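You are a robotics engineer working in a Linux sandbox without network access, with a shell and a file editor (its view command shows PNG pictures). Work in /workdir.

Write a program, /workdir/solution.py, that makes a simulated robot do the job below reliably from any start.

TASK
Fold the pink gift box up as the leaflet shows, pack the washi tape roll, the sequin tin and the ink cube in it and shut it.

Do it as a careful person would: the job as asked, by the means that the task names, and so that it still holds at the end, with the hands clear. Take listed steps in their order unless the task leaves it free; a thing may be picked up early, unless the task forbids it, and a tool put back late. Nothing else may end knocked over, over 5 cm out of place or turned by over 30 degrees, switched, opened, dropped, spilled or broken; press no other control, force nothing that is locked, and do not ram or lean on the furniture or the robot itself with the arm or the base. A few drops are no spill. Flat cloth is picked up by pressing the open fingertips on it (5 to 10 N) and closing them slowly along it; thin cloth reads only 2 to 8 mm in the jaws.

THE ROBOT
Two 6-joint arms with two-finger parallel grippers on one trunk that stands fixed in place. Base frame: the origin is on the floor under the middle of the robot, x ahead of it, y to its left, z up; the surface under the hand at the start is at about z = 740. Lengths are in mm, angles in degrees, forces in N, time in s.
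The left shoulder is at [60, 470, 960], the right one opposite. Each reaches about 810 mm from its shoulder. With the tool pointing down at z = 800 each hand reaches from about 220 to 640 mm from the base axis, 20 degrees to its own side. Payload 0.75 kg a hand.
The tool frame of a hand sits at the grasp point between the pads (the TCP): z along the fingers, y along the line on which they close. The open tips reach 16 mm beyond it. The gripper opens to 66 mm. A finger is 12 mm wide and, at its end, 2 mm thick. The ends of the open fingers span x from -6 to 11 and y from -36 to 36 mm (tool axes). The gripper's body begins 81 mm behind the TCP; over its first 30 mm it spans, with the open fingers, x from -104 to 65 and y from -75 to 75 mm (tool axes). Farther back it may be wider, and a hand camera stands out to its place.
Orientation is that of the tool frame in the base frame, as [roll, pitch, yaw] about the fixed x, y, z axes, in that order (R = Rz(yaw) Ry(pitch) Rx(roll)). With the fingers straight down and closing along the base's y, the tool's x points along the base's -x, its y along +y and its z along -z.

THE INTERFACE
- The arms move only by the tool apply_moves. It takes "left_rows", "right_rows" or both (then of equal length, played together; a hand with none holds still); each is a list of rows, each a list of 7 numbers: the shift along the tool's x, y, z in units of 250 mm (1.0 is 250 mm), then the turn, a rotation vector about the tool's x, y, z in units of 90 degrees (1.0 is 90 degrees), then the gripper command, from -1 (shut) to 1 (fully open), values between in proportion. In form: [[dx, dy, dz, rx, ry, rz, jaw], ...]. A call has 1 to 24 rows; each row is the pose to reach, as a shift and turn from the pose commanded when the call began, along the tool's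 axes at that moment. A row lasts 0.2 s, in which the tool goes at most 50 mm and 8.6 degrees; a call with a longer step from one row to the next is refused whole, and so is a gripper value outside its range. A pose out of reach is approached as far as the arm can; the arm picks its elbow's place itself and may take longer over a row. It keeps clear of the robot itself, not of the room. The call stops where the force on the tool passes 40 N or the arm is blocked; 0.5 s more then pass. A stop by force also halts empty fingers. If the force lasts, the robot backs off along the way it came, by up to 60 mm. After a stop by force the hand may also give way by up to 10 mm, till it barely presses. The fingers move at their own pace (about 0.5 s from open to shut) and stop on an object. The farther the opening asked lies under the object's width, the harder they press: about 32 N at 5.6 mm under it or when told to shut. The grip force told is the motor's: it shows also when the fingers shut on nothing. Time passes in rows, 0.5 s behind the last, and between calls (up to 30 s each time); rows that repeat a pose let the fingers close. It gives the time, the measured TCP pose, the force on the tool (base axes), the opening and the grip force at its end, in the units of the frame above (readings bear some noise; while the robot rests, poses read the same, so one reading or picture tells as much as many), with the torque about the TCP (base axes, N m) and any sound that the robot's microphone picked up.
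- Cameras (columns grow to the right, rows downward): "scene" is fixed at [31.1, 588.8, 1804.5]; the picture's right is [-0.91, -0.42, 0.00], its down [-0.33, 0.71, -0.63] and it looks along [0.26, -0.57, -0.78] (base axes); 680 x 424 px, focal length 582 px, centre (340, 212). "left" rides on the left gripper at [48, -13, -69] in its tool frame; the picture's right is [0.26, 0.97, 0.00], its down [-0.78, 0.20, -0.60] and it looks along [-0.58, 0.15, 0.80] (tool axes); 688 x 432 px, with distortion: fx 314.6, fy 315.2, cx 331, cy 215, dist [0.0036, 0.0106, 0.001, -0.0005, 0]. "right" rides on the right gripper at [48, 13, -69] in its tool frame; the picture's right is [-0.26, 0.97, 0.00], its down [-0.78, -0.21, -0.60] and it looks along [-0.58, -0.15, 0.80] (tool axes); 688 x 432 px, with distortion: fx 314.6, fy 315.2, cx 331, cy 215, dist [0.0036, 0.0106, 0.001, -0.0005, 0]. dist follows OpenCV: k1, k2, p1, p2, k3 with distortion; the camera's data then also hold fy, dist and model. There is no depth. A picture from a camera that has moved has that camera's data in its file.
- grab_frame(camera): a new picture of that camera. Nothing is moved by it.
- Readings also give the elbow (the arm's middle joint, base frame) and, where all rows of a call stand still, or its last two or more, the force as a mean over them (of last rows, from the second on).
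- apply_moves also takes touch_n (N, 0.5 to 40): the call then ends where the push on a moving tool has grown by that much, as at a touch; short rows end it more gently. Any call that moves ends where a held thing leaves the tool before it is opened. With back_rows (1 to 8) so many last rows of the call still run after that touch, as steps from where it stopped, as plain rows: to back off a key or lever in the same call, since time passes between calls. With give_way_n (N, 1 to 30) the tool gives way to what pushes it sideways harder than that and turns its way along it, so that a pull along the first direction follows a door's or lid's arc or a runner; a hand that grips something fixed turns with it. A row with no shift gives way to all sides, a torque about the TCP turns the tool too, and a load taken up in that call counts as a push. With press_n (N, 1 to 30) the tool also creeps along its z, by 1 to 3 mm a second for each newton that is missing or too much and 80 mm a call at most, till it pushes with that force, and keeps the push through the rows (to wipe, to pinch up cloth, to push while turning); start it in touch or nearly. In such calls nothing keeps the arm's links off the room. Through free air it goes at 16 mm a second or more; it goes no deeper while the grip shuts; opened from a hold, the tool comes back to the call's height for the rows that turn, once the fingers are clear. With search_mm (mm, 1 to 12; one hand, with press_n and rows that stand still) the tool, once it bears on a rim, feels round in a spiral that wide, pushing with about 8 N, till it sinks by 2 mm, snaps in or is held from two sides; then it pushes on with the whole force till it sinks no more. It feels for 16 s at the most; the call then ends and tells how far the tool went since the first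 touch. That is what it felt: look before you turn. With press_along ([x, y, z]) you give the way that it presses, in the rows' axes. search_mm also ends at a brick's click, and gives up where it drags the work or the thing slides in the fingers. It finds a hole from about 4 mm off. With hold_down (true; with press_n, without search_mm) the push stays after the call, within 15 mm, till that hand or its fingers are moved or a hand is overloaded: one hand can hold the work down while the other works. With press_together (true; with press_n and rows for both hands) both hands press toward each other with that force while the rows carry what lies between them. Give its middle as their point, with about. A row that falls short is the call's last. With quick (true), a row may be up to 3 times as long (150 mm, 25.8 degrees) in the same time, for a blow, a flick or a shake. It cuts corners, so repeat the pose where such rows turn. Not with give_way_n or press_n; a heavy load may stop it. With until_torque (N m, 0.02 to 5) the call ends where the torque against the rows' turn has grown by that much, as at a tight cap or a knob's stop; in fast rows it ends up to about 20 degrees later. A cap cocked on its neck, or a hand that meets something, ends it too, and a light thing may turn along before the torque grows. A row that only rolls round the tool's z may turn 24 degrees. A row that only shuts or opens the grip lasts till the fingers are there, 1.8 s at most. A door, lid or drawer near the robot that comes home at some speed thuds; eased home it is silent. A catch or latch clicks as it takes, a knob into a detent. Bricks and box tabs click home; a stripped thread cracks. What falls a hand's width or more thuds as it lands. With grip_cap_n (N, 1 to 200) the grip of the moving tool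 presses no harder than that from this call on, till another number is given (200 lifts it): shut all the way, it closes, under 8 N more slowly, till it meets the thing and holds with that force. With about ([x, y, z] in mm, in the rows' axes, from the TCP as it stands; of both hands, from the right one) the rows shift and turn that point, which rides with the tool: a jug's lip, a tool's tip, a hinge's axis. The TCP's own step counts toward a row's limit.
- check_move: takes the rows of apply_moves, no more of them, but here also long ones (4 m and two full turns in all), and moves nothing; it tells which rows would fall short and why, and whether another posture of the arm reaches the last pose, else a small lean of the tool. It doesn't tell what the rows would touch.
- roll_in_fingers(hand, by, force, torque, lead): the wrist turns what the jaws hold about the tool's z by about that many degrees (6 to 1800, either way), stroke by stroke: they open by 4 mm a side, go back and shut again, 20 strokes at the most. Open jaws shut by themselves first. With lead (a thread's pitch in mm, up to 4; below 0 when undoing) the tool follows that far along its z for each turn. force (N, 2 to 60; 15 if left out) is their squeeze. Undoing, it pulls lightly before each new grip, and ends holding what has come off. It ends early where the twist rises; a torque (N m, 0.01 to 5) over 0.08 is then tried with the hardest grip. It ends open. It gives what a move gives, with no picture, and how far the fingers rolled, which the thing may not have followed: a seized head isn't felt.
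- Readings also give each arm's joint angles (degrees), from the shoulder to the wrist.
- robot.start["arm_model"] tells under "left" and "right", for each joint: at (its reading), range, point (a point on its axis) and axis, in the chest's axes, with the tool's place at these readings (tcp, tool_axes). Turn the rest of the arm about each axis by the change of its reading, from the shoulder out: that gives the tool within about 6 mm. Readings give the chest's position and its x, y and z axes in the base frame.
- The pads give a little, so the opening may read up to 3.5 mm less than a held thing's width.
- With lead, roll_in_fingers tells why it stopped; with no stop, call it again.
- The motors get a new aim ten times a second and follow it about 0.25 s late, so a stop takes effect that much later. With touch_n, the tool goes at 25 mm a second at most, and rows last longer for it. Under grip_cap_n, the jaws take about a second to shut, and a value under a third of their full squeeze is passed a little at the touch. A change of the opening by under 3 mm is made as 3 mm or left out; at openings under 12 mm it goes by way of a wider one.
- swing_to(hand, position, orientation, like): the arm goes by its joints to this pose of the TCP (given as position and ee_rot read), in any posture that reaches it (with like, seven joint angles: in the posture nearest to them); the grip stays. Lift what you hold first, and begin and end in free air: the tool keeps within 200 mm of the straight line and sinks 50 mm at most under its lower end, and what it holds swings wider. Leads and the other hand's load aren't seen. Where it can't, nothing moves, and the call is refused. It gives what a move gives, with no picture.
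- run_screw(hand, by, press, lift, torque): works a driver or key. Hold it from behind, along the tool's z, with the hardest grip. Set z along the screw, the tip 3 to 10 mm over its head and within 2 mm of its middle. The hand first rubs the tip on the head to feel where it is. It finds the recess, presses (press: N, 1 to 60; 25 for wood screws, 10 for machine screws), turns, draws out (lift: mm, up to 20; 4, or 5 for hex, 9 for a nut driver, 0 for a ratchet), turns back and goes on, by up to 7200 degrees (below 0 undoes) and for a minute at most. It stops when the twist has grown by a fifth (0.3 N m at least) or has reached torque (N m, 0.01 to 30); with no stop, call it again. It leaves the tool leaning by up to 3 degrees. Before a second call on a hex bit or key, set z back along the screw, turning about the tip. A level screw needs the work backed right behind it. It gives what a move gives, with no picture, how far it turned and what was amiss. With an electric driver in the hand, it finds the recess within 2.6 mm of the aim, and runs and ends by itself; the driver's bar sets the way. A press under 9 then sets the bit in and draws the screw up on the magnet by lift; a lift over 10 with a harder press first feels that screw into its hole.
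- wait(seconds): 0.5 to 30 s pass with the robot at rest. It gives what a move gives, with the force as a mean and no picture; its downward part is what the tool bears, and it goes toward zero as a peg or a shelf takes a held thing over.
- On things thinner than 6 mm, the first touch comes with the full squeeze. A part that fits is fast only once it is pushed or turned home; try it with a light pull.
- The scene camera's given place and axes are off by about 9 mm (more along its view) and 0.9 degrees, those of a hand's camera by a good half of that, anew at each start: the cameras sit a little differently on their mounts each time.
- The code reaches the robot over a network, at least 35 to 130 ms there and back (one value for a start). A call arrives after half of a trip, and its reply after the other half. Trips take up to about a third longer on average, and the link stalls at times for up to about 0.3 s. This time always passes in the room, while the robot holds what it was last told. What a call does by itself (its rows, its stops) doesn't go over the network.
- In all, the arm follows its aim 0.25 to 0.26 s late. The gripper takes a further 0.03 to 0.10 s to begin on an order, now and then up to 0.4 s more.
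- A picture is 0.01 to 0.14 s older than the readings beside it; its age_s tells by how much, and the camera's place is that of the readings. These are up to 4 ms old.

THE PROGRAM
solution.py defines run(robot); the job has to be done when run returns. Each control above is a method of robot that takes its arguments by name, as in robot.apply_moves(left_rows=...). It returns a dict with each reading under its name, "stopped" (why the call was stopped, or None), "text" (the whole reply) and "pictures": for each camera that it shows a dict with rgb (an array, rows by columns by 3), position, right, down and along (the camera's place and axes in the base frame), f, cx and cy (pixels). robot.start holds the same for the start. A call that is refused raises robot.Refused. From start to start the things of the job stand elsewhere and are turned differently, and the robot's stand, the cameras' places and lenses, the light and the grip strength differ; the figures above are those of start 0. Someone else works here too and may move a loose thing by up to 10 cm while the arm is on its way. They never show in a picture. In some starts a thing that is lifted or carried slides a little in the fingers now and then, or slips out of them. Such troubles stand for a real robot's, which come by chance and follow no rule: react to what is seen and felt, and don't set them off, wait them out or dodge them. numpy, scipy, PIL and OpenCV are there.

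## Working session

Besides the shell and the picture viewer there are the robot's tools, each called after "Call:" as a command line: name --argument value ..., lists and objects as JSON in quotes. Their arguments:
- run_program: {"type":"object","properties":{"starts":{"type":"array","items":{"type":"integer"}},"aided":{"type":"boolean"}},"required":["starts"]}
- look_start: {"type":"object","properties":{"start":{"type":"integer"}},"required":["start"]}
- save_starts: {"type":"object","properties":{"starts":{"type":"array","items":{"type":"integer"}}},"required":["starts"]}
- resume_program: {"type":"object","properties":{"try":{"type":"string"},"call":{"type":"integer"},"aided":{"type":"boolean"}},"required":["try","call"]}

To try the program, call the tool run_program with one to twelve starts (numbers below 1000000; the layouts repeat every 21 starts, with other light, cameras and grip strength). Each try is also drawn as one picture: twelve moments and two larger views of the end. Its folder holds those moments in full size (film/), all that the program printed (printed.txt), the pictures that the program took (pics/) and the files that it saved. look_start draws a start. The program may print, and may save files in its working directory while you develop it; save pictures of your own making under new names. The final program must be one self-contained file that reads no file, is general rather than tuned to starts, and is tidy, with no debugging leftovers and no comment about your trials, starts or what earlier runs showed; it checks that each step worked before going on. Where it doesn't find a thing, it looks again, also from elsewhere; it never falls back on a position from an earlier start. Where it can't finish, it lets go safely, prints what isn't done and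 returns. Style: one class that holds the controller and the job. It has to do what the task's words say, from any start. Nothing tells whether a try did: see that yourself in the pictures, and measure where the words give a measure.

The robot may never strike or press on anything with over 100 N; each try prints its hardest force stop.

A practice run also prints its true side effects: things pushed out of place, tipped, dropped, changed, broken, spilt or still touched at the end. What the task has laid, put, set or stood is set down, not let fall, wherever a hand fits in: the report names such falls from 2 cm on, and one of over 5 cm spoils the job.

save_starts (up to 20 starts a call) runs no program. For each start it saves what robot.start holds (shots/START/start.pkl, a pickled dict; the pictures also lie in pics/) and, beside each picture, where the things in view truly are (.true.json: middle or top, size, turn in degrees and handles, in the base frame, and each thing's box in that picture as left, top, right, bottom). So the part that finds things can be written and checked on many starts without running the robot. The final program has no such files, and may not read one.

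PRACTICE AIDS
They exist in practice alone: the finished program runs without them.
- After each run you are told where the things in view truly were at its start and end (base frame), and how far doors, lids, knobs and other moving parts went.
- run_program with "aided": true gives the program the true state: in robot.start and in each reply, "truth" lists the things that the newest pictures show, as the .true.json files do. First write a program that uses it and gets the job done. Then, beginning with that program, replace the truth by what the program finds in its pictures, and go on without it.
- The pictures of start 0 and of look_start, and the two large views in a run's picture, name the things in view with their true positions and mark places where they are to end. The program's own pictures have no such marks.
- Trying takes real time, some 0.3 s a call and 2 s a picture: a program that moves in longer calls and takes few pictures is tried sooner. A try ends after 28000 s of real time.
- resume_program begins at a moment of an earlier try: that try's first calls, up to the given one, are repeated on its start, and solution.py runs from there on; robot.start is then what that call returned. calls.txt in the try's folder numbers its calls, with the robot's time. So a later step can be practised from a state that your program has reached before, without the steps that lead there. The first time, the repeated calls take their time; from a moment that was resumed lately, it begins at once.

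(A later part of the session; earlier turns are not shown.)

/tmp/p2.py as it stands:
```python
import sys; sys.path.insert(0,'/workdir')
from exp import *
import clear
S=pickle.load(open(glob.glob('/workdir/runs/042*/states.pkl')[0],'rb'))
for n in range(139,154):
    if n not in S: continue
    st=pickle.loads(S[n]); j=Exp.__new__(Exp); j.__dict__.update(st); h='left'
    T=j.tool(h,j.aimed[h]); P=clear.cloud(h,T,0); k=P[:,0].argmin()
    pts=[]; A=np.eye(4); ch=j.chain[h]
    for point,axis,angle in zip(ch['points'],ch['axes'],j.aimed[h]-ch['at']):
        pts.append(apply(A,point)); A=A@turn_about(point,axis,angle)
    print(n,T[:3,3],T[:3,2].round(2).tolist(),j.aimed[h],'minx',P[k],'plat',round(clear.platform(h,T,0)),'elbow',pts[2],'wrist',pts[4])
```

```bash
cd /workdir && sed -n 380,760p p2.py
```

```text
    def observe(self, creases=()):
        """Find the box's place and its creases anew; the named ones may have gone anywhere."""
        hands = ("right", "right") if self.handle is not None else ("left", "right")
        hands = sorted(hands, key=lambda hand: self.tool(hand)[2, 3])
        for headings, distance in (((65, 100), 290), ((95, 60), 350), ((50, 110), 320)):
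            views = [self.box_view(hand, heading, distance) for hand, heading in zip(hands, headings)]
            if self.fit(views, creases):
                return
            creases = CREASES
        raise Failed("the box was not found again")

    def glance(self, hand):
        """Check the box's place with a hand that is still looking at it; fails if the box was moved."""
        before = self.box
        if not self.fit([self.look(hand)]) or gap(before, self.box)[0] > 12:
            raise Failed("the box has moved")

    # ------------------------------------------------------------ places on the card

    def panel(self, name, angles=None):
        return self.box @ panel_poses({**self.angles, **(angles or {})})[name]

    def crease(self, name, along, angles=None):
        """A frame on a crease: x along it, y to the panel as it lay flat, z the way it folds."""
        parent, point, axis, _ = PANELS[name]
        return self.panel(parent, angles) @ pose(
            np.r_[point, CARD / 2] + along * np.abs(axis), np.transpose([axis, np.cross(Z, axis), Z]))

    def holding(self, C, angle, reach, slant, back, off=0.0):
        """The tool pose that holds a panel from its edge, the tips so far from the crease."""
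        along = np.sign(C[:3, 0] @ back) * X
        R = tool_axes(-Y * cos(slant) - along * sin(slant), Z, along)
        return C @ pose(R=rot(X, angle)) @ finger_at(R, (0, reach + 5 * abs(sin(slant)), off))

    def touching(self, name, angles, R, spot, clear=0.0, sides=(-1, 1)):
        """The tool pose at which the shut fingers, their tips over a spot of a panel, touch its outside."""
        P = self.panel(name, angles)
        finger = finger_points(sides) @ (P[:3, :3].T @ R).T
        finger += np.r_[spot, 0] - finger[0]
        depth = finger[beyond(name, finger) <= 0, 2].max()
        return finger_at(R, apply(P, np.r_[spot, -depth - clear]))

    def on_floor(self, hand, y, lean, *places):
        """The tool, in the box frame, with its shut fingers on the floor or the flat lid; and a posture above it."""
        return self.choose(
            hand, [finger_at(aim(-SIGN[hand] * 82, lean, SIGN[hand] * roll), (0, y, 3.5)) for roll in (90, -90)],
            lambda T: [backed(self.box @ T, 75)] + [box @ T for box in (self.box, *places)])

    def pin(self, hand, y, push=20):
        """Pin the floor to the table, and let the other hand check that the box is still in place."""
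        T, posture = self.on_floor(hand, y, 30)
        T = self.box @ T
        self.swing(hand, posture, 0, backed(T, 8))
        self.settle(hand, backed(T, 8), 2)
        self.move(speed=50, **{hand: [T, Stop(T, -push * Z)]})
        self.glance(OTHER[hand])

    def bring(self, place, push=14):
        """Drag the box to a place, with one hand on its floor and one on its lid."""
        start, goal, holds = self.box, on_table(*place), {}
        for hand, y in (("left", 0), ("right", -190)):
            holds[hand], posture = self.on_floor(hand, y, 20, goal)
            self.swing(hand, posture, 0)
        self.move(**{hand: [backed(start @ T, 8)] for hand, T in holds.items()})
        self.move(speed=40, rest=2, **{hand: [Stop(start @ T, -push * Z)] for hand, T in holds.items()})
        holds = {hand: pose(apply(inv(start), self.tool(hand)[:3, 3]), T[:3, :3]) for hand, T in holds.items()}
        for _ in range(4):
            ways = {hand: (goal @ T - self.tool(hand))[:3, 3] * (1, 1, 0) for hand, T in holds.items()}
            if max(map(np.linalg.norm, ways.values())) < 3:
                break
            forces = {hand: min(np.linalg.norm(way), 6) * unit(way) - push * Z for hand, way in ways.items()}
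            self.move(speed=50, rest=2, **{hand: [Stop(blend(start, goal, u) @ T, forces[hand], firm=(push, push + 10))
                                                  for u in np.linspace(0, 1, 5)] for hand, T in holds.items()})
            self.box = start = goal
        ends = {hand: self.tool(hand) for hand in HANDS}
        self.move(speed=80, **{hand: [Stop(T, -push * Z), T, backed(T, 80)] for hand, T in ends.items()})

    # ------------------------------------------------------------ sides, ears and front wall

    def pinch_up(self, name):
        """Raise a side or the inner wall off the table between a fingertip behind its crease and one on its edge.

        The first pinch only eases the crease, so that the next one takes the edge higher up the finger.
        """
        if name == "rim":
            along, width, behind, lean, back, first, most = 0, 49.5, 5, 0, X, 36, 44
        else:
            along, width, behind, lean, back, first, most = 35, 45, 7, 20, Y, 20, 54
        start = min(self.angles[name] + (self.angles["inner"] if name == "rim" else 0), 15)
        tilt, squeeze = (min(58 - start, most), 12) if name in self.eased else (first, 8)
        C = self.crease(name, along)
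        back, heel, wide = C[:3, :3].T @ self.box[:3, :3] @ back, np.array([0, -behind, CARD / 2]), width + behind

        def at(angle, out=0.0, height=0.0):
            span = rot(X, angle) @ (0, width, -CARD / 2) - heel
            slant = np.interp(angle, (30, 56), (lean, min(lean, 6)))
            R = tool_axes(np.cross(unit(span), X) * cos(slant) - np.sign(back[0]) * X * sin(slant), span, back)
            finger = (8 if lean else 3, -np.sign(R[:, 1] @ span) * np.linalg.norm(span) / 2, TIP)
            return C @ placed(R, finger, heel + (0, out, height + width * max(-sin(angle), 0)))

        def pressed(angle, push, out=0.0):
            T, force = at(angle, out), -push * C[:3, 2]
            bearing = heel + np.interp(angle, (-3, 0, 3), (wide, 0.35 * wide, 0)) * Y
            twist = np.cross(apply(C, bearing) - T[:3, 3], force) + np.clip(angle, 0, 20) * 6 * C[:3, 0]
            return Stop(T, np.r_[force, twist], firm=(push + 6, push + 12) if push > 10 else None)

        self.swing("left", self.posture("left", at(-1, 2, 60), at(0), at(tilt)), wide + 4, at(-1, 2, 7))
        self.settle("left", at(-1, 2, 4), 0.8)
        self.glance("right")
        self.move(speed=25, left=[pressed(-1, 3, 2), pressed(0, 15, 2)])
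        self.move(jaw={"left": 0}, rest=2, options={"grip_cap_n": squeeze}, left=[pressed(0, 15, 0.5)])
        C = shifted(C, (self.tool("left") - at(0))[:3, 3] * (1, 1, 0))
        for angles in np.array_split(np.linspace(1.5, tilt, int(tilt / 1.8)), int(tilt / 16)):
            self.move(speed=80, left=[pressed(a, 15, np.interp(a, (0, 30, 55), (0, 1, -2))) for a in angles])
            if self.opening("left") < width - 10:
                raise Failed("the edge slipped from the fingers")
        self.wait(4)
        self.eased.add(name)
        rest = max(0.62 * (start + tilt - 11) - start, 0)
        self.angles[name] += rest
        self.move(speed=90, left=[pressed(a, 10) for a in np.linspace(tilt, rest + 4, 4)])
        self.move(speed=90, left=[Stop(at(rest, 0, 2), jaw=wide + 12), at(max(rest - 8, 0), 0, 65)])

    def stand_side(self, name, width=45):
        """Take a half-raised side between the fingers and turn it past upright."""
        C, start = self.crease(name, 42), self.angles[name]
        steep = np.clip(start + 25, 68, 90)
        depth = min((width * sin(start) - 3) / sin(steep), width - 21)
        wide = min(depth * np.tan(np.radians(steep - start)) + 22, 60)

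        def around(slant, angle, opening, clear=0.0):
            turn = steep - angle
            return Stop(self.holding(C, steep, width * cos(turn) - depth, slant, Y,
                                     opening / 2 - width * sin(turn) - CARD / 2 - clear), jaw=opening)

        def held(slant, angle):
            return self.holding(C, angle, width - depth, slant, Y)

        def path_for(way):
            return [backed(around(way[0], start, wide, 9).pose, depth + 18), held(way[0], steep), held(*way)]

        (slant, top), posture = self.choose("left", [(s, top) for s in range(-8, 49, 8) for top in (120, 110)],
                                            path_for, lambda way: 3 * abs(way[0] - 8) - 15 * way[1])
        self.swing("left", posture, wide, around(slant, start, wide, 9))
        way = [around(slant, a, depth * np.tan(np.radians(steep - a)) + CARD) for a in np.linspace(start, steep, 4)]
        self.move(speed=50, rest=3, left=way[:-1] + [way[-1]._replace(jaw=0)])
        self.move(speed=110, rest=12, left=[Stop(held(slant, a), -2 * Z) for a in np.linspace(steep, top, 6)])
        self.angles[name] = 0.6 * (top - 11)
        self.move(speed=110, left=[held(slant, a) for a in np.linspace(top, 76, 5)]
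                  + [Stop(held(slant, 76), jaw=30), backed(held(slant, 76), depth + 35)])

    def press_side(self, name, top):
        """Push a standing side in to an angle; from nearly down on the floor it springs back upright."""
        self.pin("right", -30)
        start, spot = self.angles[name], (118 * np.sign(PANELS[name][1][0]), 35)

        def at(R, angle, clear=0.0, down=0.0):
            push = np.interp(angle - start, (0, 10, 60), (0, 2, 5)) * self.panel(name, {name: angle})[:3, 2]
            return Stop(self.touching(name, {name: angle}, R, spot, clear), push - down * Z)

        R, posture = self.choose("left", [self.box[:3, :3] @ aim(-82, 30, roll) for roll in (90, -90)], lambda R: [
            shifted(at(R, start, 9).pose, 45 * Z), at(R, start).pose, at(R, top).pose])
        self.swing("left", posture, 0, at(R, start, 9))
        self.settle("left", at(R, start, 9).pose, 2)
        self.move(speed=60, left=[at(R, a) for a in np.linspace(start, min(top, 135), 8)])
        if top > 135:
            for down in np.arange(6, 25, 3):
                self.move(speed=40, rest=2, left=[at(R, top, 0, down)])
                if (at(R, top).pose - self.tool("left"))[:3, 3] @ self.panel(name, {name: top})[:3, 2] < 1:
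                    break
            self.wait(5)
            self.angles.update({name: sprung_back(top) - 5, **{e: -36 for e in EARS if PANELS[e][0] == name}})
        else:
            self.settle("left", at(R, top).pose, 1)
        rest = min(self.angles[name] + 5, top)
        last = at(R, rest, 10).pose
        self.move(speed=80, left=[at(R, a).pose for a in np.linspace(top, rest, 6)] + [last, shifted(last, 45 * Z)])
        self.withdraw("right")

    def fold_ear(self, name, top):
        """Sweep an ear in with one finger and squeeze it towards its wall with the other."""
        sx, sy = np.sign(PANELS[name][3][0])
        hand = "left" if sy > 0 else "right"
        self.pin(OTHER[hand], 15 * sy)
        start, wall = self.angles[name], PANELS[name][0]

        def at(bearing, angle, force=0.0, clear=0.0):
            R = self.box[:3, :3] @ aim(np.degrees(np.arctan2(-sy * sin(bearing), -sx * cos(bearing))), 52)
            side = np.sign(R[:, 1] @ self.box[:3, 0]) * sx
            outward, opening = side * R[:, 1], np.interp(angle, (0, 50), (14, 48))
            spot = sx * 92, sy * np.interp(angle, (-30, 0), (120, 107))
            if angle > 100:
                finger = apply(self.touching(name, {name: angle}, R, spot, 0, [-side]), finger_points([0]))
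                for opening in np.arange(12, 60, 0.25):
                    other = apply(inv(self.panel(wall)), finger + opening * outward)
                    if not ((beyond(wall, other) <= 1.5) & (other[:, 2] > 0)).any():
                        break
                opening += np.interp(angle, (90, 115, 157), (5, 1, -1.5))
            push = force * self.panel(name, {name: angle})[:3, 2]
            push -= np.interp(angle, (105, 125), (0, 1)) * (push @ outward) * outward
            T = self.touching(name, {name: angle}, R, spot, clear, [-side])
            return Stop(shifted(T, outward * opening / 2), push, opening)

        def path_for(bearing):
            first = at(bearing, start, 0, 8).pose
            return [shifted(first, 65 * Z), first] + [at(bearing, a).pose for a in (20, 65, top) if a > start]

        bearing, posture = self.choose(hand, range(80, 121, 10), path_for, lambda bearing: 4 * abs(bearing - 90))
        first = at(bearing, start, 0, 8)
        self.swing(hand, posture, first.jaw, first)
        self.settle(hand, first.pose, 2)
        for part in (np.linspace(start, 50, 8), np.linspace(60, 110, 6), np.linspace(118, top, 5)):
            if part[-1] > start:
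                self.move(speed=60, **{hand: [at(bearing, a, 1 + a / 50) for a in part if a >= start]})
        self.settle(hand, at(bearing, top).pose, 1.5)
        self.wait(5)
        self.angles[name] = sprung_back(top)
        way = [at(bearing, a, f) for a, f in zip(np.linspace(top, 75, 6), np.linspace(3.5, 0, 6))]
        self.move(speed=80, **{hand: way + [shifted(way[-1].pose, 60 * Z)]})
        self.withdraw(OTHER[hand])

    def across_front(self, lean):
        return self.box[:3, :3] @ tool_axes(-Z * cos(lean) - Y * sin(lean), Y * cos(lean) - Z * sin(lean), -X)

    def under_front(self, name, angles, reach, lean, opening, force, clear=0.0):
        """The inner finger against the outside of the front or the inner wall, so far from its crease."""
        R = self.across_front(lean)
        T = self.touching(name, angles, R, (0, PANELS[name][1][1] + reach), clear)
        T = shifted(T, Z * max(0, TABLE_Z + 2 - apply(T, finger_points())[:, 2].min()))
        outward = R[:, 1] * np.sign(R[:, 1] @ self.box[:3, 1])
        return Stop(shifted(T, outward * opening / 2), force * self.panel(name, angles)[:3, 2], opening)

    def raise_front(self):
        """Stand the front wall up again after it has sunk with the inner wall bent over."""
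        self.pin("right", -40, 18)
        way = [self.under_front("front", {"front": a}, 38, 52, 0, a / 30)
               for a in np.linspace(self.angles["front"], 92, 7)]
        outside = shifted(way[0].pose, self.box[:3, :3] @ (0, 25, 0))
        self.swing("left", self.posture("left", shifted(outside, 50 * Z), way[0].pose, way[-1].pose), 0, outside)
        self.settle("left", outside, 1.5)
        self.move(speed=70, left=way)
        self.wait(5)
        self.angles["front"] = 52
        self.move(left=[shifted(way[-1].pose, self.box[:3, :3] @ (0, 45, z)) for z in (-10, 50)])
        self.withdraw("right")

    def roll_front(self):
        """Raise the front wall and roll the inner wall down over the ears."""
        self.pin("right", -40, 18)
        front, start, B = self.angles["front"], self.angles["rim"] + self.angles["inner"], self.box[:3, :3]

        def shape(front, roll):
            roll = max(roll, start)
            rim = min(roll - np.interp(start, (30, 100), (10, 70)), 90)
            return {"front": front, "rim": rim, "inner": roll - rim}

        def pushing(front, roll, *how):
            return self.under_front("inner", shape(front, roll), *how)

        def astride(front, roll, reach, force, spare, clear=0.0):
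            angles = shape(front, roll)
            tip = apply(self.panel("inner", angles), (0, 123.3 + reach, -clear))
            local = apply(inv(self.panel("front", angles)), tip)
            R, opening = self.across_front(90 - front), local[2] + spare
            return Stop(finger_at(R, tip, -np.sign(R[:, 1] @ B[:, 1]) * opening / 2),
                        B @ (0, spare / 3 * (force > 0), -force), opening)

        if start > 60:
            outside = astride(front, start, 30, 0, 12, 14).pose
            rising = [astride(a, start, 30, 0, 0, 4) for a in np.linspace(front, 90, 4)]
        else:
            lean = np.interp(front, (30, 60, 90), (52, 42, 18))
            outside = (pushing(front, start, 28, lean, 0, 0, 10).pose if front >= 10 else
                       shifted(pushing(0, start, 30, 52, 0, 0, 3).pose, B @ (0, 25, 4)))
            rising = [pushing(*p) for p in (
                (0, start, 28, 52, 0, 0.5), (15, start + 12, 26, 52, 0, 1), (30, start + 18, 26, 52, 0, 1.2),
                (45, start + 22, 27, 48, 14, 1.5), (60, min(start, 30) + 28, 28, 42, 36, 2), (78, 62, 30, 30, 52, 2.5),
                (90, 80, 30, 18, 56, 3), (90, 105, 30, 6, 54, 4)) if p[0] >= min(front, 90) - 10]
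        down = [astride(90, *p) for p in ((122, 30, 4, 6), (138, 29, 4, 2), (152, 28, 3, 0))]
        self.swing("left", self.posture("left", shifted(outside, 50 * Z), outside, rising[-1].pose, down[-1].pose),
                   min(rising[0].jaw * 1.3, 66), outside)
        self.settle("left", outside, 1.5)
        for part in (rising[:-2], rising[-2:-1], rising[-1:], down[:1], down[1:2], down[2:]):
            self.move(speed=70, free=False, left=part or [outside])
        self.load["left"], self.clicks = np.zeros(6), 0
        self.anchor("left")
        self.seat_tabs()

    def on_front(self, y, z):
        return finger_at(self.across_front(0), apply(self.box, (0, y, z)))

    def press_front_home(self):
        """Go astride the standing front wall once more and seat its tabs."""
        self.pin("right", -40, 18)
        self.swing("left", self.posture("left", self.on_front(60, 90), self.on_front(60, 14)), 40,
                   self.on_front(60, 58))
        self.settle("left", self.on_front(60, 58), 1.5)
        self.seat_tabs()

    def seat_tabs(self):
        """Squeeze the inner wall against the front wall and push its tabs down into their slots."""
        at, B, pin = self.on_front, self.box[:3, :3], self.tool("right")
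        self.move(speed=50, left=[Stop(at(60, 20), jaw=31), at(60, 14)])
        self.settle("left", at(60, 12), 1.5)
        self.move(speed=50, rest=6, options={"grip_cap_n": 25},
                  left=[Stop(at(62, 12), jaw=26), Stop(at(66, 12), jaw=0)])
        for push in (6, 12, 18):
            if self.opening("left") < 10.5:
                break
            self.move(speed=50, rest=3, left=[Stop(at(67, 12), B @ (0, push, 0))],
                      right=[Stop(pin, B @ (0, -0.7 * push, -22))])
        self.angles.update(front=90, rim=92, inner=87)
        self.move(speed=50, rest=6, options={"grip_cap_n": 10}, left=[Stop(at(68, 11), B @ (0, 4, -22))])
        self.move(speed=50, left=[at(68, 8)], right=[Stop(pin, -18 * Z)])
        self.move(speed=80, options=FULL_GRIP, left=[Stop(at(66, 12), jaw=24), at(66, 58)])
        self.move(speed=80, left=[Stop(at(66, 56), jaw=0)])
        self.settle("left", at(66, 54), 1.5)
        self.move(speed=50, rest=3, left=[at(66, 50), Stop(at(66, 49), -10 * Z)])
        self.move(left=[at(66, 50), at(66, 90)])
        self.withdraw("right")

    # ------------------------------------------------------------ back wall, wings and flap

    def take_front(self):
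        """Take the box by its double front wall with the left hand."""
        T = self.box @ finger_at(tool_axes(X * sin(38) - Z * cos(38), Y, -X), (0, 68, 20))
        above = shifted(T, 34 * Z)
        self.swing("left", self.posture("left", shifted(T, 80 * Z), T), 32, above)
        self.settle("left", above, 1.5)
        self.move(speed=70, left=[T])
        self.settle("left", T, 1.5)
        self.shut_on("left", T)
        if not 4 < self.opening("left") < 14:
            raise Failed("the front wall was missed")
        self.handle = inv(self.box) @ self.tool("left")

    def let_go_of_front(self):
        T = self.box @ self.handle
        self.handle = None
        self.move(speed=90, left=[T, Stop(T, jaw=26), shifted(T, 70 * Z)])

    def slide_to(self, place):
        """Slide the box by its front wall to a place and hold it down there."""
        if self.handle is None:
            self.take_front()
        goal = on_table(*place)
        self.move(speed=60, left=[blend(self.box, goal, u) @ self.handle for u in np.linspace(0, 1, 5)])
        self.box = goal
        self.settle("left", goal @ self.handle, 1.5)
        self.move(left=[Stop(goal @ self.handle, -12 * Z)])
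        if self.opening("left") < 4:
            raise Failed("the front wall slipped from the fingers")

    def raise_back(self):
        """Tip the box till its lid can be taken, set it down again and lift the back wall upright."""
        goal, shares = on_table(410, 0, 0), np.linspace(0, 1, 16)

        def tipped(angle):
            return self.box @ turn_about(np.array([0, 73, 0.0]), X, -angle)

        def held(slant, box, back, lid, flap, out=0.0):
            C = self.crease("flap", -10, {"back": back, "lid": lid})
            return backed(box @ inv(self.box) @ self.holding(C, flap, 13, slant, -X), out)

        slant, posture = self.choose("right", range(0, 41, 10), lambda s: [
            held(s, tipped(15), -3, 0, 17, 60), held(s, tipped(15), -3, 0, 17), held(s, goal, 91, 22, -13)])
        first = held(slant, tipped(15), -3, 0, 17)
        self.move(speed=60, left=[tipped(15 * u) @ self.handle for u in shares[::5]])
        self.swing("right", posture, 50, first)
        self.settle("right", first, 2)
        self.shut_on("right", first, 3)
        self.move(left=[tipped(15 - 15 * u) @ self.handle for u in shares],
                  right=[held(slant, tipped(15 - 15 * u), 28 * u - 3, 10 * u, 17 - 14 * u) for u in shares])
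        places = [blend(self.box, goal, u) for u in shares]
        self.move(left=[Stop(box @ self.handle, -4 * Z) for box in places],
                  right=[held(slant, box, 25 + 45 * u, 10 + 4 * u, 3 - 8 * u) for box, u in zip(places, shares)])
        self.box = goal
        self.angles.update(back=44, lid=8)
        self.slide_to(place_of(goal))
        self.move(speed=110, right=[held(slant, goal, 70 + 21 * u, 14 + 8 * u, -5 - 8 * u) for u in shares[::5]])
        self.wait(5)
```

```bash
cd /workdir && sed -n 760,1080p p2.py; cat dev2.py
```

```text
        self.wait(5)
        self.move(speed=110, right=[held(slant, goal, 91 - 43 * u, 22 - 16 * u, 13 * u - 13) for u in shares[::3]]
                  + [Stop(held(slant, goal, 48, 6, 0), jaw=40), held(slant, goal, 48, 6, 0, 55)])

    def turn_leaf(self, name, along, reach, back, slants, top, give=0):
        """Take a wing or the flap of the raised lid and turn it in, while the lid's creases give way so far."""
        start, rest = self.angles[name], sprung_back(top)

        def held(slant, angle, out=0.0):
            share = np.clip((angle - rest) / (top - rest), 0, 1)
            C = self.crease(name, along, {crease: self.angles[crease] - give * share for crease in LID})
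            return backed(self.holding(C, angle, reach, slant, back), out)

        slant, posture = self.choose("right", slants, lambda s: [held(s, start, 55)] + [
            held(s, a) for a in np.linspace(start, top, 6)])
        self.swing("right", posture, 30, held(slant, start))
        self.settle("right", held(slant, start), 1.5)
        self.shut_on("right", held(slant, start), 3)
        for part in np.array_split(np.linspace(start, top, 16), 2):
            self.move(speed=110, right=[held(slant, a) for a in part])
        self.wait(5)
        self.angles[name] = rest
        self.move(speed=110, right=[held(slant, a) for a in np.linspace(top, rest, 6)]
                  + [Stop(held(slant, rest), jaw=22), held(slant, rest, 60)])

    def overbend_wing(self, name, top, width=37):
        """Hold a standing wing between its edge and its crease and turn it so far that it springs back upright."""
        C, start, rest = self.crease(name, -205), self.angles[name], sprung_back(top)

        def held(angle, out=0.0):
            return backed(self.holding(C, angle - 95, -11, 68, -Y, width / 2 - 1), out)

        self.swing("right", self.posture("right", held(start, 55), held(start), held(top)), width + 22, held(start))
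        self.settle("right", held(start), 1.5)
        self.move(rest=5, options={"grip_cap_n": 14}, right=[Stop(held(start), jaw=0)])
        for part in np.array_split(np.linspace(start, top, 12), 3):
            if self.opening("right") < width - 12:
                raise Failed("the wing slipped from the fingers")
            self.move(speed=90, right=[held(a) for a in part])
        self.wait(5)
        self.angles[name] = rest
        self.move(speed=90, right=[held(a) for a in np.linspace(top, rest, 5)])
        self.move(right=[Stop(held(rest), jaw=width + 22), held(rest, 55)], jaw={"right": width})

    # ------------------------------------------------------------ packing

    def spot_thing(self, view, name):
        """Where a picture shows a thing standing: its place, and whether that is in the box."""
        for level in (CARD, 0.0):
            place = find_thing(view, self.camera(view), THINGS[name], level)
            if place is not None:
                x, y, _ = apply(inv(self.box), np.r_[place[:2], TABLE_Z])
                if (abs(x) < 78 and abs(y) < 68) == (level > 0):
                    return place, level > 0
        return None, False

    def search(self, name):
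        """Look over the table, and then into the box, for a thing; gives its place and the picture."""
        for x, y, distance in ((430, -320, 330), (570, -310, 280), (320, -310, 280), (330, -170, 300),
                               (520, -170, 300), (400, -430, 300), (*self.box[:2, 3], 260), (540, 0, 300)):
            target = np.array([x, y, TABLE_Z + 10])
            view = self.look_at("right", target, np.degrees(np.arctan2(y + 470, x - 60)) + 10, 12, distance)
            place, _ = self.spot_thing(view, name)
            if place is not None:
                return place, view
        raise Failed(f"the {name} was not found")

    def crowding(self, view, place, heading):
        """The share of the open fingers' landing places that a picture shows to be taken."""
        spots = [(x, side * y, 10) for x in (-8, 0, 8) for y in (30, 37, 44) for side in (-1, 1)]
        pixels = project(view, apply(inv(self.camera(view)) @ on_table(*place[:2], heading), spots))
        return np.mean((sample(np.ptp(view["colour"], axis=2), pixels) > 0.25) * (sample(view["shown"], pixels) > 0.5))

    def free_spot(self, name):
        """The thing's own spot on the floor, or the nearest one that leaves room for it and the fingers."""
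        thing = THINGS[name]
        spots = np.array([thing.spot] + [(x, y) for x in range(-34, 35, 4) for y in range(-24, 33, 4)], float)
        room = np.full(len(spots), 4.0)
        for other, there in self.packed.items():
            for x, radius in ((0, thing.width / 2), (thing.width / 2 + 8, 8), (-thing.width / 2 - 8, 8)):
                apart = np.linalg.norm(spots + (x, 0) - there, axis=1) - radius - THINGS[other].width / 2
                room = np.minimum(room, apart)
        return spots[np.argmax(room - 0.01 * np.linalg.norm(spots - thing.spot, axis=1))]

    def pack(self, name):
        """Take a thing from the table and set it down on the box's floor."""
        thing, spot = THINGS[name], self.free_spot(name)
        self.park("left")
        place, view = self.search(name)

        def grasp(heading, lean):
            return finger_at(aim(heading, lean), apply(on_table(*place[:2], heading), (2, 0, 6)))

        def laid(lean):
            return self.box @ finger_at(aim(90, lean), np.r_[spot, CARD + 6] + 2 * Y)

        def path_for(way):
            T, L = grasp(*way), laid(way[1])
            return [backed(T, 55), T, shifted(T, 150 * Z), shifted(L, 120 * Z), L]

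        natural = np.degrees(np.arctan2(place[1] + 470, place[0] - 60)) + 15
        turns = (place[2] - natural) % 90 - np.array([0, 90]) if thing.square else np.arange(-40, 61, 20)
        (heading, lean), posture = self.choose(
            "right", [(natural + turn, lean) for turn in turns for lean in (12, 20, 28, 36)], path_for,
            lambda way: 12 * way[1] + 2 * abs(way[0] - natural) + 1500 * self.crowding(view, place, way[0]))
        self.swing("right", posture, 66)
        near, inside = self.spot_thing(self.look("right"), name)
        if near is None or np.linalg.norm((near - place)[:2]) > 20:
            raise Failed(f"the {name} has moved")
        heading += (near[2] - place[2] + 45) % 90 - 45 if thing.square else 0
        place = near
        T, L = shifted(grasp(heading, lean), CARD * inside * Z), laid(lean)
        self.move(right=[shifted(T, 26 * Z)])
        self.settle("right", shifted(T, 26 * Z), 1.5)
        self.move(speed=60, right=[T])
        self.settle("right", T, 1.5)
        self.shut_on("right", T)
        if abs(self.opening("right") + 2 - thing.width) > 7:
            raise Failed(f"the {name} was missed")
        self.carrying = True
        self.move(right=[shifted(T, 45 * Z)])
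        self.swing("right", self.posture("right", shifted(L, 60 * Z), L), 0)
        self.settle("right", shifted(L, 55 * Z), 1.5)
        if self.opening("right") < thing.width - 12:
            raise Failed(f"the {name} slipped from the fingers")
        self.move(speed=50, right=[shifted(L, 4 * Z), Stop(shifted(L, -Z), -3 * Z)])
        self.carrying, wide = False, self.opening("right") + 11
        self.move(speed=70, right=[Stop(L, jaw=wide - 8), Stop(L, jaw=wide), L, shifted(L, 70 * Z)])

    def take_stock(self):
        """Look into the box for the things that stand in it."""
        views = [self.look_at("right", apply(self.box, (0, 0, 10)), place_of(self.box)[2] + heading, 0, 250)
                 for heading in (70,)]
        for name in THINGS:
            place, inside = self.spot_thing(views[0], name)
            if inside:
                self.packed[name] = apply(inv(self.box), np.r_[place[:2], TABLE_Z])[:2]

    # ------------------------------------------------------------ shutting

    def at_rim(self, y, z):
        return self.box @ finger_at(aim(-90, 45), (0, y, z))

    def pushing_lid(self, back, lid, clear=0.0):
        """The tool pose at which the shut fingers touch the lid's outside."""
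        lean = np.interp(back + lid, (60, 120, 180), (55, 48, 40))
        reach = np.interp(back + lid, (60, 120, 150), (115, 95, 78))
        return self.touching("lid", {"back": back, "lid": lid}, self.box[:3, :3] @ aim(85, lean, 90),
                             (0, -116.6 - reach), clear)

    def astride_lid(self, lid, flap):
        """The tool pose with one finger on the lid and one on the outside of its flap."""
        angles = {"back": 90, "lid": lid, "flap": flap}
        P = self.panel("lid", angles)
        lower = apply(inv(P) @ self.panel("flap", angles), (0, -275.8, 0))
        span = np.array([0, np.sqrt(42 ** 2 - lower[2] ** 2), -lower[2]])
        return P @ finger_at(tool_axes(np.cross(X, span), span, -X), lower + span / 2)

    def pressing_lid(self, lid):
        R = self.box[:3, :3] @ aim(-90, 8, -90)
        return finger_at(R, apply(self.panel("lid", {"back": 90, "lid": lid}), (0, -214, 0)),
                         -30 * np.sign(R[:, 1] @ self.box[:3, 1]))

    def behind_back(self, clear):
        return self.box @ finger_at(aim(90, 45), (0, -77 - clear, 33))

    def shut_lid(self):
        """Swing the lid over, bend its flap in above the rim and press the lid home."""
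        back, lid, flap, inward = self.angles["back"], self.angles["lid"], self.angles["flap"], -self.box[:3, 1]
        rim, astride, behind = self.at_rim, self.astride_lid, self.behind_back
        self.swing("left", self.posture("left", rim(65, 110), rim(61, 52)), 0, rim(65, 58))
        self.settle("left", rim(65, 58), 1)
        self.move(speed=40, left=[rim(65, 52), Stop(rim(65, 52), -12 * Z)])
        way = [self.pushing_lid(b, a) for b, a in ((back, lid), (60, 12), (78, 17), (90, 36), (90, 48), (90, 58))
               if b + a >= back + lid]
        first = self.pushing_lid(back, lid, 22)
        self.swing("right", self.posture("right", shifted(first, 30 * inward + 80 * Z), first, *way), 0,
                   shifted(first, 30 * inward), first)
        for T in way:
            self.move(speed=60, right=[T])
        self.angles.update(back=90, lid=58)
        self.move(speed=60, left=[rim(65, 52), rim(70, 60), rim(110, 90)])
        self.swing("left", self.posture("left", backed(astride(58, flap), 40), astride(78, 105)), 42,
                   backed(astride(58, flap), 10))
        self.settle("left", backed(astride(58, flap), 10), 1.5)
        self.move(speed=50, left=[astride(58, flap), Stop(astride(66, flap), -Z)])
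        self.angles.update(lid=66)
        self.move(right=[self.pushing_lid(90, 58, 20)])
        self.swing("right", self.posture("right", shifted(behind(25), 30 * Z), behind(0)), 60, behind(10))
        self.settle("right", behind(10), 1.5)
        self.move(speed=40, right=[behind(0)])
        self.settle("right", behind(0), 1.5)
        self.move(speed=30, rest=2, left=[astride(68, 85), Stop(astride(70, 105), 2 * inward)])
        self.settle("left", astride(70, 105), 1.5)
        self.move(speed=30, rest=2, left=[Stop(astride(78, 102), 2 * inward - 2 * Z)])
        self.move(speed=50, left=[Stop(self.pressing_lid(78), -2 * Z, 60)])
        self.move(speed=40, rest=3, left=[Stop(self.pressing_lid(90), -5 * Z)], right=[behind(0), behind(4)])
        self.wait(5)
        self.move(speed=60, left=[self.pressing_lid(90), shifted(self.pressing_lid(90), 90 * Z)], right=[behind(50)])
        self.angles.update(back=88, lid=92, flap=86)

    # ------------------------------------------------------------ the order of the work

    def is_at(self, place, *within):
        return (np.abs(place_of(self.box) - place) < within).all()

    def wall_steps(self):
        """The unfinished steps up to the locked front wall, as (title, creases it may move, action)."""
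        def at(span, title, *step):
            move, (x, y, yaw) = f"move the box to {title}", place_of(self.box)
            there = span[0] < x < span[1] and abs(y - 48) < 15 and abs(yaw - 5) < 5
            if there or self.tries[move] > self.tries[title] + 1:
                return title, *step
            return move, (), lambda: self.bring((np.clip(x, span[0] + 14, span[1] - 14), 48, 5))

        a, spans = self.angles, {"near": FOR_NEAR, "far": FOR_FAR}
        if not any(a[ear] > 45 for ear in EARS):
            for side in SIDES:
                if a[side] < 17:
                    yield at(FOR_BOTH, f"lift the {side}", [side], lambda: self.pinch_up(side))
            for side in reversed(SIDES):
                if a[side] < 48:
                    yield at(spans[side.split()[0]], f"stand the {side} up", [side], lambda: self.stand_side(side))
            for side in reversed(SIDES):
                title = f"square the {side}"
                if a[side] < 89 - self.tries[title]:
                    yield at(FOR_ANY, title, [side] + [ear for ear in EARS if PANELS[ear][0] == side],
                             lambda: self.press_side(side, min(163 + 3 * self.tries[title], 169)))
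        if a["front"] < 60:
            for ear in EARS:
                title = f"fold the {ear} in"
                if a[ear] < 86 - 2 * self.tries[title] and a["front"] < 10:
                    yield at(spans[ear.split()[0]], title, [ear],
                             lambda: self.fold_ear(ear, min(157 + 3 * self.tries[title], 163)))
            if a["front"] < 10 and a["rim"] + a["inner"] < 17:
                yield at(FOR_ANY, "lift the inner wall", ["rim"], lambda: self.pinch_up("rim"))
            for side in SIDES:
                title = f"push the {side} upright"
                if a[side] < 89 and self.tries[title] <= self.tries["roll the front wall over"]:
                    yield at(FOR_ANY, title, [side], lambda: self.press_side(side, 97))
        if a["front"] < 35 and a["rim"] + a["inner"] > 60:
            yield at(FOR_ANY, "raise the front wall", FRONT, self.raise_front)
        if a["front"] < 80 or a["rim"] + a["inner"] < 150:
            yield at(FOR_ANY, "roll the front wall over", FRONT, self.roll_front)
        yield "seat the tabs", FRONT, self.press_front_home

    def lid_steps(self):
        """The unfinished steps from the back wall to the shut lid."""
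        def at(place, title, *step):
            if self.handle is None or not self.is_at(place, 10, 10, 4):
                return f"slide the box to {title}", LID, lambda: self.slide_to(place)
            return title, *step

        a = self.angles
        if a["back"] + a["lid"] < 20:
            yield at((415, 60, 0), "raise the back wall", LID, self.raise_back)
        if a["back"] + a["lid"] < 70:
            for wing in WINGS:
                if a[wing] < 55:
                    yield at(FOR_WINGS, f"fold the {wing} in", [wing],
                             lambda: self.turn_leaf(wing, -205, 15, -Y, (55,), 122))
            for wing in WINGS:
                title = f"square the {wing}"
                if a[wing] < 86 - 2 * self.tries[title]:
                    yield at(FOR_WINGS, title, [wing],
                             lambda: self.overbend_wing(wing, min(158 + 3 * self.tries[title], 164)))
            if a["flap"] < 45:
                yield at(FOR_FLAP, "fold the flap in", [*LID, "flap"],
                         lambda: self.turn_leaf("flap", -10, 14, -X, range(10, 41, 10), 112, 12))
        if a["back"] + a["lid"] < 172:
            if not self.is_at(FOR_PACKING, 15, 15, 7):
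                yield "slide the box to pack it", LID, lambda: self.slide_to(FOR_PACKING)
            if self.handle is not None:
                yield "let go of the box", LID, self.let_go_of_front
            for name in THINGS:
                if name not in self.packed:
                    yield f"pack the {name}", (), lambda: self.pack(name)
            yield "shut the lid", [*LID, "flap"], self.shut_lid

    def next_step(self):
        a = self.angles
        standing = a["front"] > 80 and a["rim"] + a["inner"] > 150
        locked = standing and (self.clicks >= 2 or self.tries["seat the tabs"] >= 2)
        return next(self.lid_steps() if locked else self.wall_steps(), None)

    def take(self, title, creases, action):
        """Do one step, then look at what came of it."""
        try:
            action()
        except Failed as failure:
            print(f"Trying to {title}: {failure}.")
            self.back_off()
        self.tries[title] += 1
        if title.startswith("pack"):
            self.take_stock()
        self.observe(creases)

    def work(self):
        title = "find the box"
        try:
            if self.box is None:
                self.survey()
                self.observe()
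            while step := self.next_step():
                title = step[0]
                if self.tries[title] >= 7:
                    raise Failed("it did not work in seven tries")
                self.take(*step)
            print("The box is folded, packed and shut.")
        except Failed as failure:
            print(f"Not done: {title}, and the steps after it ({failure}).")
            self.back_off()
        for hand in HANDS:
            try:
                self.park(hand)
            except Failed as failure:
                print(f"The {hand} hand could not be parked ({failure}).")


def run(robot):
    GiftBoxJob(robot).work()
"""dev wrapper: logs estimates against the truth, saves states for resuming"""
import pickle,time,glob,sys,traceback
import main
from main import *
np.set_printoptions(precision=1,suppress=True,linewidth=200)
import builtins; OUT=[]
def print(*a,**k):
    l=' '.join(map(str,a)); OUT.append(l); open('trace.txt','a').write(l+'\n')
main.print=print
TN={n:'pink gift box '+{'front':'front wall','rim':'wall top','inner':'inner wall','back':'back wall','flap':'lid flap'}.get(n,n).replace(' wing',' lid wing').replace('near','right').replace('far','left') for n in CREASES}
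def sh(n): return {'front':'FW','rim':'RIM','inner':'IN','back':'BW','lid':'LID','flap':'FLAP'}.get(n) or n[0]+''.join(w[0].upper() for w in n.split()[1:])
class Wrap:
    def __init__(s,r,n=0): s.r=r; s.start=r.start; s.Refused=r.Refused; s.n=n; s.truth={}; s.got(r.start)
    def got(s,o):
        T=o.get('truth')
        if T is not None:
            for t in (T if isinstance(T,list) else T['things']): s.truth[t['name']]=dict(t,n=s.n)
    def __getattr__(s,k):
        f=getattr(s.r,k)
        def g(**a):
            t=time.time(); s.n+=1; o=f(**a); s.got(o); CALLS.append((s.n,k,time.time()-t,o.get('clock'),len(o.get('pictures',{})))); return o
        return g
STATES={}; LOG=[]; CALLS=[]
class Dev(GiftBoxJob):
    last={}; watch=()
    def true_angles(s,since=0): return {n:s.robot.truth[TN[n]]['now'] for n in CREASES if TN[n] in s.robot.truth and s.robot.truth[TN[n]]['n']>=since}
    def true_place(s):
        t=s.robot.truth.get('pink gift box')
        return None if t is None else np.r_[t['centre'][:2],t['yaw']%360-180]
    def note(s): STATES[s.robot.n]=pickle.dumps({k:v for k,v in s.__dict__.items() if k not in('robot','reply','q')})
    def dump(s): pickle.dump(LOG,open('log.pkl','wb')); pickle.dump(STATES,open('states.pkl','wb')); pickle.dump(CALLS,open('calls.pkl','wb'))
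    def look(s,h):
        v=GiftBoxJob.look(s,h); v['n']=s.robot.n
        LOG.append(dict(n=s.robot.n,view={k:x for k,x in v.items() if k not in('light','shown','votes','colour','layers','coarse')},cam=s.camera(v),box=s.box,angles=dict(s.angles),truth=dict(s.robot.truth),tools={k:s.tool(k) for k in HANDS}))
        return v
    def fit(s,views,creases=()):
        LOG[-1]['fit']=([v['n'] for v in views],tuple(creases))
        ok=GiftBoxJob.fit(s,views,creases)
        if not ok: print(f'  #{s.robot.n} FIT FAILED',s.true_place(),place_of(s.box))
        return ok
    def calibrate(s,views):
        t=time.time(); ok=GiftBoxJob.calibrate(s,views); tp=s.true_place()
        s.gauge=np.zeros(3) if tp is None else place_of(s.box)-tp
        print(f'#{s.robot.n} cal',ok,place_of(s.box),'gauge',s.gauge,'offs',*s.offset.values(),f'{time.time()-t:.0f}s'); return ok
    def report(s,tag,creases=(),since=0):
        T=s.true_angles(since); tp=s.true_place(); out=[]
        for n in CREASES:
            t=T.get(n)
            if n in creases or (t is not None and (abs(t-s.angles[n])>4 or abs(t-s.last.get(n,0))>3)):
                out.append(f"{sh(n)}{s.angles[n]:.0f}"+(f"({t:.0f})" if t is not None else ''))
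        s.last={**s.last,**T}
        d='' if tp is None else place_of(s.box)-tp-s.gauge
        d='' if tp is None or np.abs(d).max()<2.5 else f'ERR{d}'
        print(f"#{s.robot.n} t{s.reply['clock']:.0f} {tag}:",place_of(s.box).round().astype(int),d,*out)
    most=4
    def take(s,title,creases,action):
        if s.tries[title]>=s.most or s.reply['clock']>s.limit: raise SystemExit
        s.note(); n0=s.robot.n; s.title=title
        try: GiftBoxJob.take(s,title,creases,action)
        finally: s.report(f'{title} (from {n0})',creases,s.robot.n-6)
        if title.startswith('pack'): print('   packed',{k[:4]:v for k,v in s.packed.items()},'true',{n[:4]:apply(inv(s.box),np.array(s.robot.truth[n]['centre'])+np.r_[s.gauge[:2],0]) for n in THINGS if n in s.robot.truth})
        s.note()
        if title in s.until: raise SystemExit
    until=(); limit=1e9
    def back_off(s):
        print(f'  at #{s.robot.n}',[f'{f.name}:{f.lineno}' for f in traceback.extract_tb(sys.exc_info()[2])[1:4]])
        GiftBoxJob.back_off(s)
    def tell(s,tag,h,cam=None):
        n=s.robot.n; r=s.reply; b=s.box[:3,:3].T
        if cam=='scene': s.robot.grab_frame(camera=cam)
        elif cam: s.look(cam)
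        T=s.true_angles(n+1); out=[f'{sh(k)}{t:.0f}' for k,t in T.items() if abs(t-s.last.get(k,0))>1.2]; s.last={**s.last,**{k:t for k,t in T.items() if abs(t-s.last.get(k,0))>1.2}}
        print(f'  #{n}',tag,h[0],apply(inv(s.box)@s.tool(h),(3,0,TIP)).round().astype(int).tolist(),'F',(b@r[h+'_contact_force']).round().astype(int).tolist(),'op',r[h+'_opening'],round(r[h+'_grip_force']),*out,*([s.true_place(),s.robot.truth['pink gift box']['tilt']] if cam else []),*[l for l in r['text'].split('\n') if 'heard' in l])
    def move(s,*a,**k):
        try: GiftBoxJob.move(s,*a,**k)
        finally:
            f=sys._getframe(1)
            if f.f_code.co_name in s.watch:
                for h in HANDS:
                    if h in k: s.tell(f'{f.f_code.co_name}:{f.f_lineno}',h,(h if s.watch[f.f_code.co_name]=='own' else s.watch[f.f_code.co_name]) if h==[x for x in HANDS if x in k][-1] else None)
def start(robot,cls=Dev,run=None,call=None,**attrs):
    if run is None: j=cls(Wrap(robot))
    else:
        j=cls.__new__(cls); j.robot=Wrap(robot,call); j.q={}
        j.__dict__.update(pickle.loads(pickle.load(open(glob.glob(f'/workdir/runs/{run}_*/states.pkl')[0],'rb'))[call]))
        c=j.clicks; j.read(robot.start); j.clicks=c; j.until=(); j.watch=()
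    j.__dict__.update(attrs); t=time.time()
    try: j.work()
    except SystemExit: pass
    finally: j.dump(); builtins.print(f'real {time.time()-t:.0f}s cpu {time.process_time():.0f}s',[l[:110] for l in OUT if l[0]!=' '][-2:])
```

```bash
cd /workdir && for s in 1 6 7 8; do echo "== $s"; cut -c1-190 runs/078_start$s/trace.txt; done
```

```text
== 1
#24 cal True [399.5   4.8  18.4] gauge [2.5 1.8 0.4] offs [-0.3 -0.2 -0.1  0.4  0.3  1.8] [ 0.6 -0.1 -0.1 -0.4 -1.4 -3.2] 13s
#41 t93 move the box to lift the near side (from 28): [398  34  10] 
#54 t126 move the box to lift the near side (from 41): [400  36   9] 
Trying to lift the near side: the edge slipped from the fingers.
  at #63 ['<lambda>:1598', 'pinch_up:1114']
#68 t147 lift the near side (from 54): [400  36  10] ERR[ 9.4 -1.9 -0.7] nS0(0) nBE-4(1)
Not done: lift the near side, and the steps after it (row 1 steps farther than a row can; nothing moved).
  at #68 ['take:59', 'take:1674', 'observe:1004']
== 6
#24 cal True [424.6  15.1  -8.3] gauge [-4.4 -1.9 -1.3] offs [ 0.6 -0.5  0.6  0.2 -0.9 -1.1] [-1.4 -0.3 -0.   3.2  2.8 -0.7] 8s
Trying to move the box to lift the near side: stopped in row 6 (right hand): the force on the tool passed its limit at 40 N (the readings are from after the stop); the commanded pose is now 
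  at #33 ['<lambda>:1592', 'bring:1070', 'move:75']
#39 t85 move the box to lift the near side (from 28): [420  19  -7] 
Trying to move the box to lift the near side: stopped in row 6 (right hand): the force on the tool passed its limit at 40 N (the readings are from after the stop); the commanded pose is now 
  at #44 ['<lambda>:1592', 'bring:1070', 'move:75']
#50 t113 move the box to lift the near side (from 39): [416  21  -5] 
Trying to lift the near side: the edge slipped from the fingers.
  at #61 ['<lambda>:1598', 'pinch_up:1114']
#66 t137 lift the near side (from 50): [416  22  -5] ERR[13.4 -4.2 -1.5] nS0(0)
Not done: lift the near side, and the steps after it (row 1 steps farther than a row can; nothing moved).
  at #66 ['take:59', 'take:1674', 'observe:1004']
== 7
#24 cal True [471.1  28.3 -18.5] gauge [ 1.1 -2.7 -0.5] offs [-0.3  0.  -0.3  1.9 -0.1 -2.4] [-0.2 -0.3  0.1  0.   0.4 -1.9] 7s
Trying to move the box to lift the near side: stopped in row 12 (right hand): the force on the tool passed its limit at 40 N (the readings are from after the stop); the commanded pose is now
  at #33 ['<lambda>:1592', 'bring:1070', 'move:75']
#39 t82 move the box to lift the near side (from 28): [447  47  -7] 
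#52 t115 move the box to lift the near side (from 39): [440  52  -3] 
Trying to lift the near side: the edge slipped from the fingers.
  at #61 ['<lambda>:1598', 'pinch_up:1114']
#66 t136 lift the near side (from 52): [440  52  -3] ERR[11.9 -4.2 -1.8] nS0(0)
Not done: lift the near side, and the steps after it (row 1 steps farther than a row can; nothing moved).
  at #66 ['take:59', 'take:1674', 'observe:1004']
== 8
#24 cal True [438.2  20.5  13.2] gauge [-4.8  1.5  0.2] offs [ 0.2  0.1 -0.  -1.   1.2  0.6] [ 1.2  0.1 -0.2 -2.4  0.7  1.6] 12s
#41 t90 move the box to lift the near side (from 28): [413  37   8] 
Trying to lift the near side: the edge slipped from the fingers.
  at #52 ['<lambda>:1598', 'pinch_up:1114']
#58 t116 lift the near side (from 41): [400  40   8]  nS1(1)
#76 t145 lift the near side (from 58): [402  39   7]  nS8(7)
#96 t180 lift the near side (from 76): [410  40   6]  nS26(26)
#111 t208 lift the far side (from 96): [406  36   8]  fS5(5)
Trying to lift the far side: the edge slipped from the fingers.
  at #125 ['<lambda>:1598', 'pinch_up:1114']
#130 t244 lift the far side (from 111): [406  36   9] ERR[ 3.  -8.  -1.7] fS4(11)
Not done: lift the far side, and the steps after it (row 1 steps farther than a row can; nothing moved).
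  at #130 ['take:59', 'take:1674', 'observe:1004']
```

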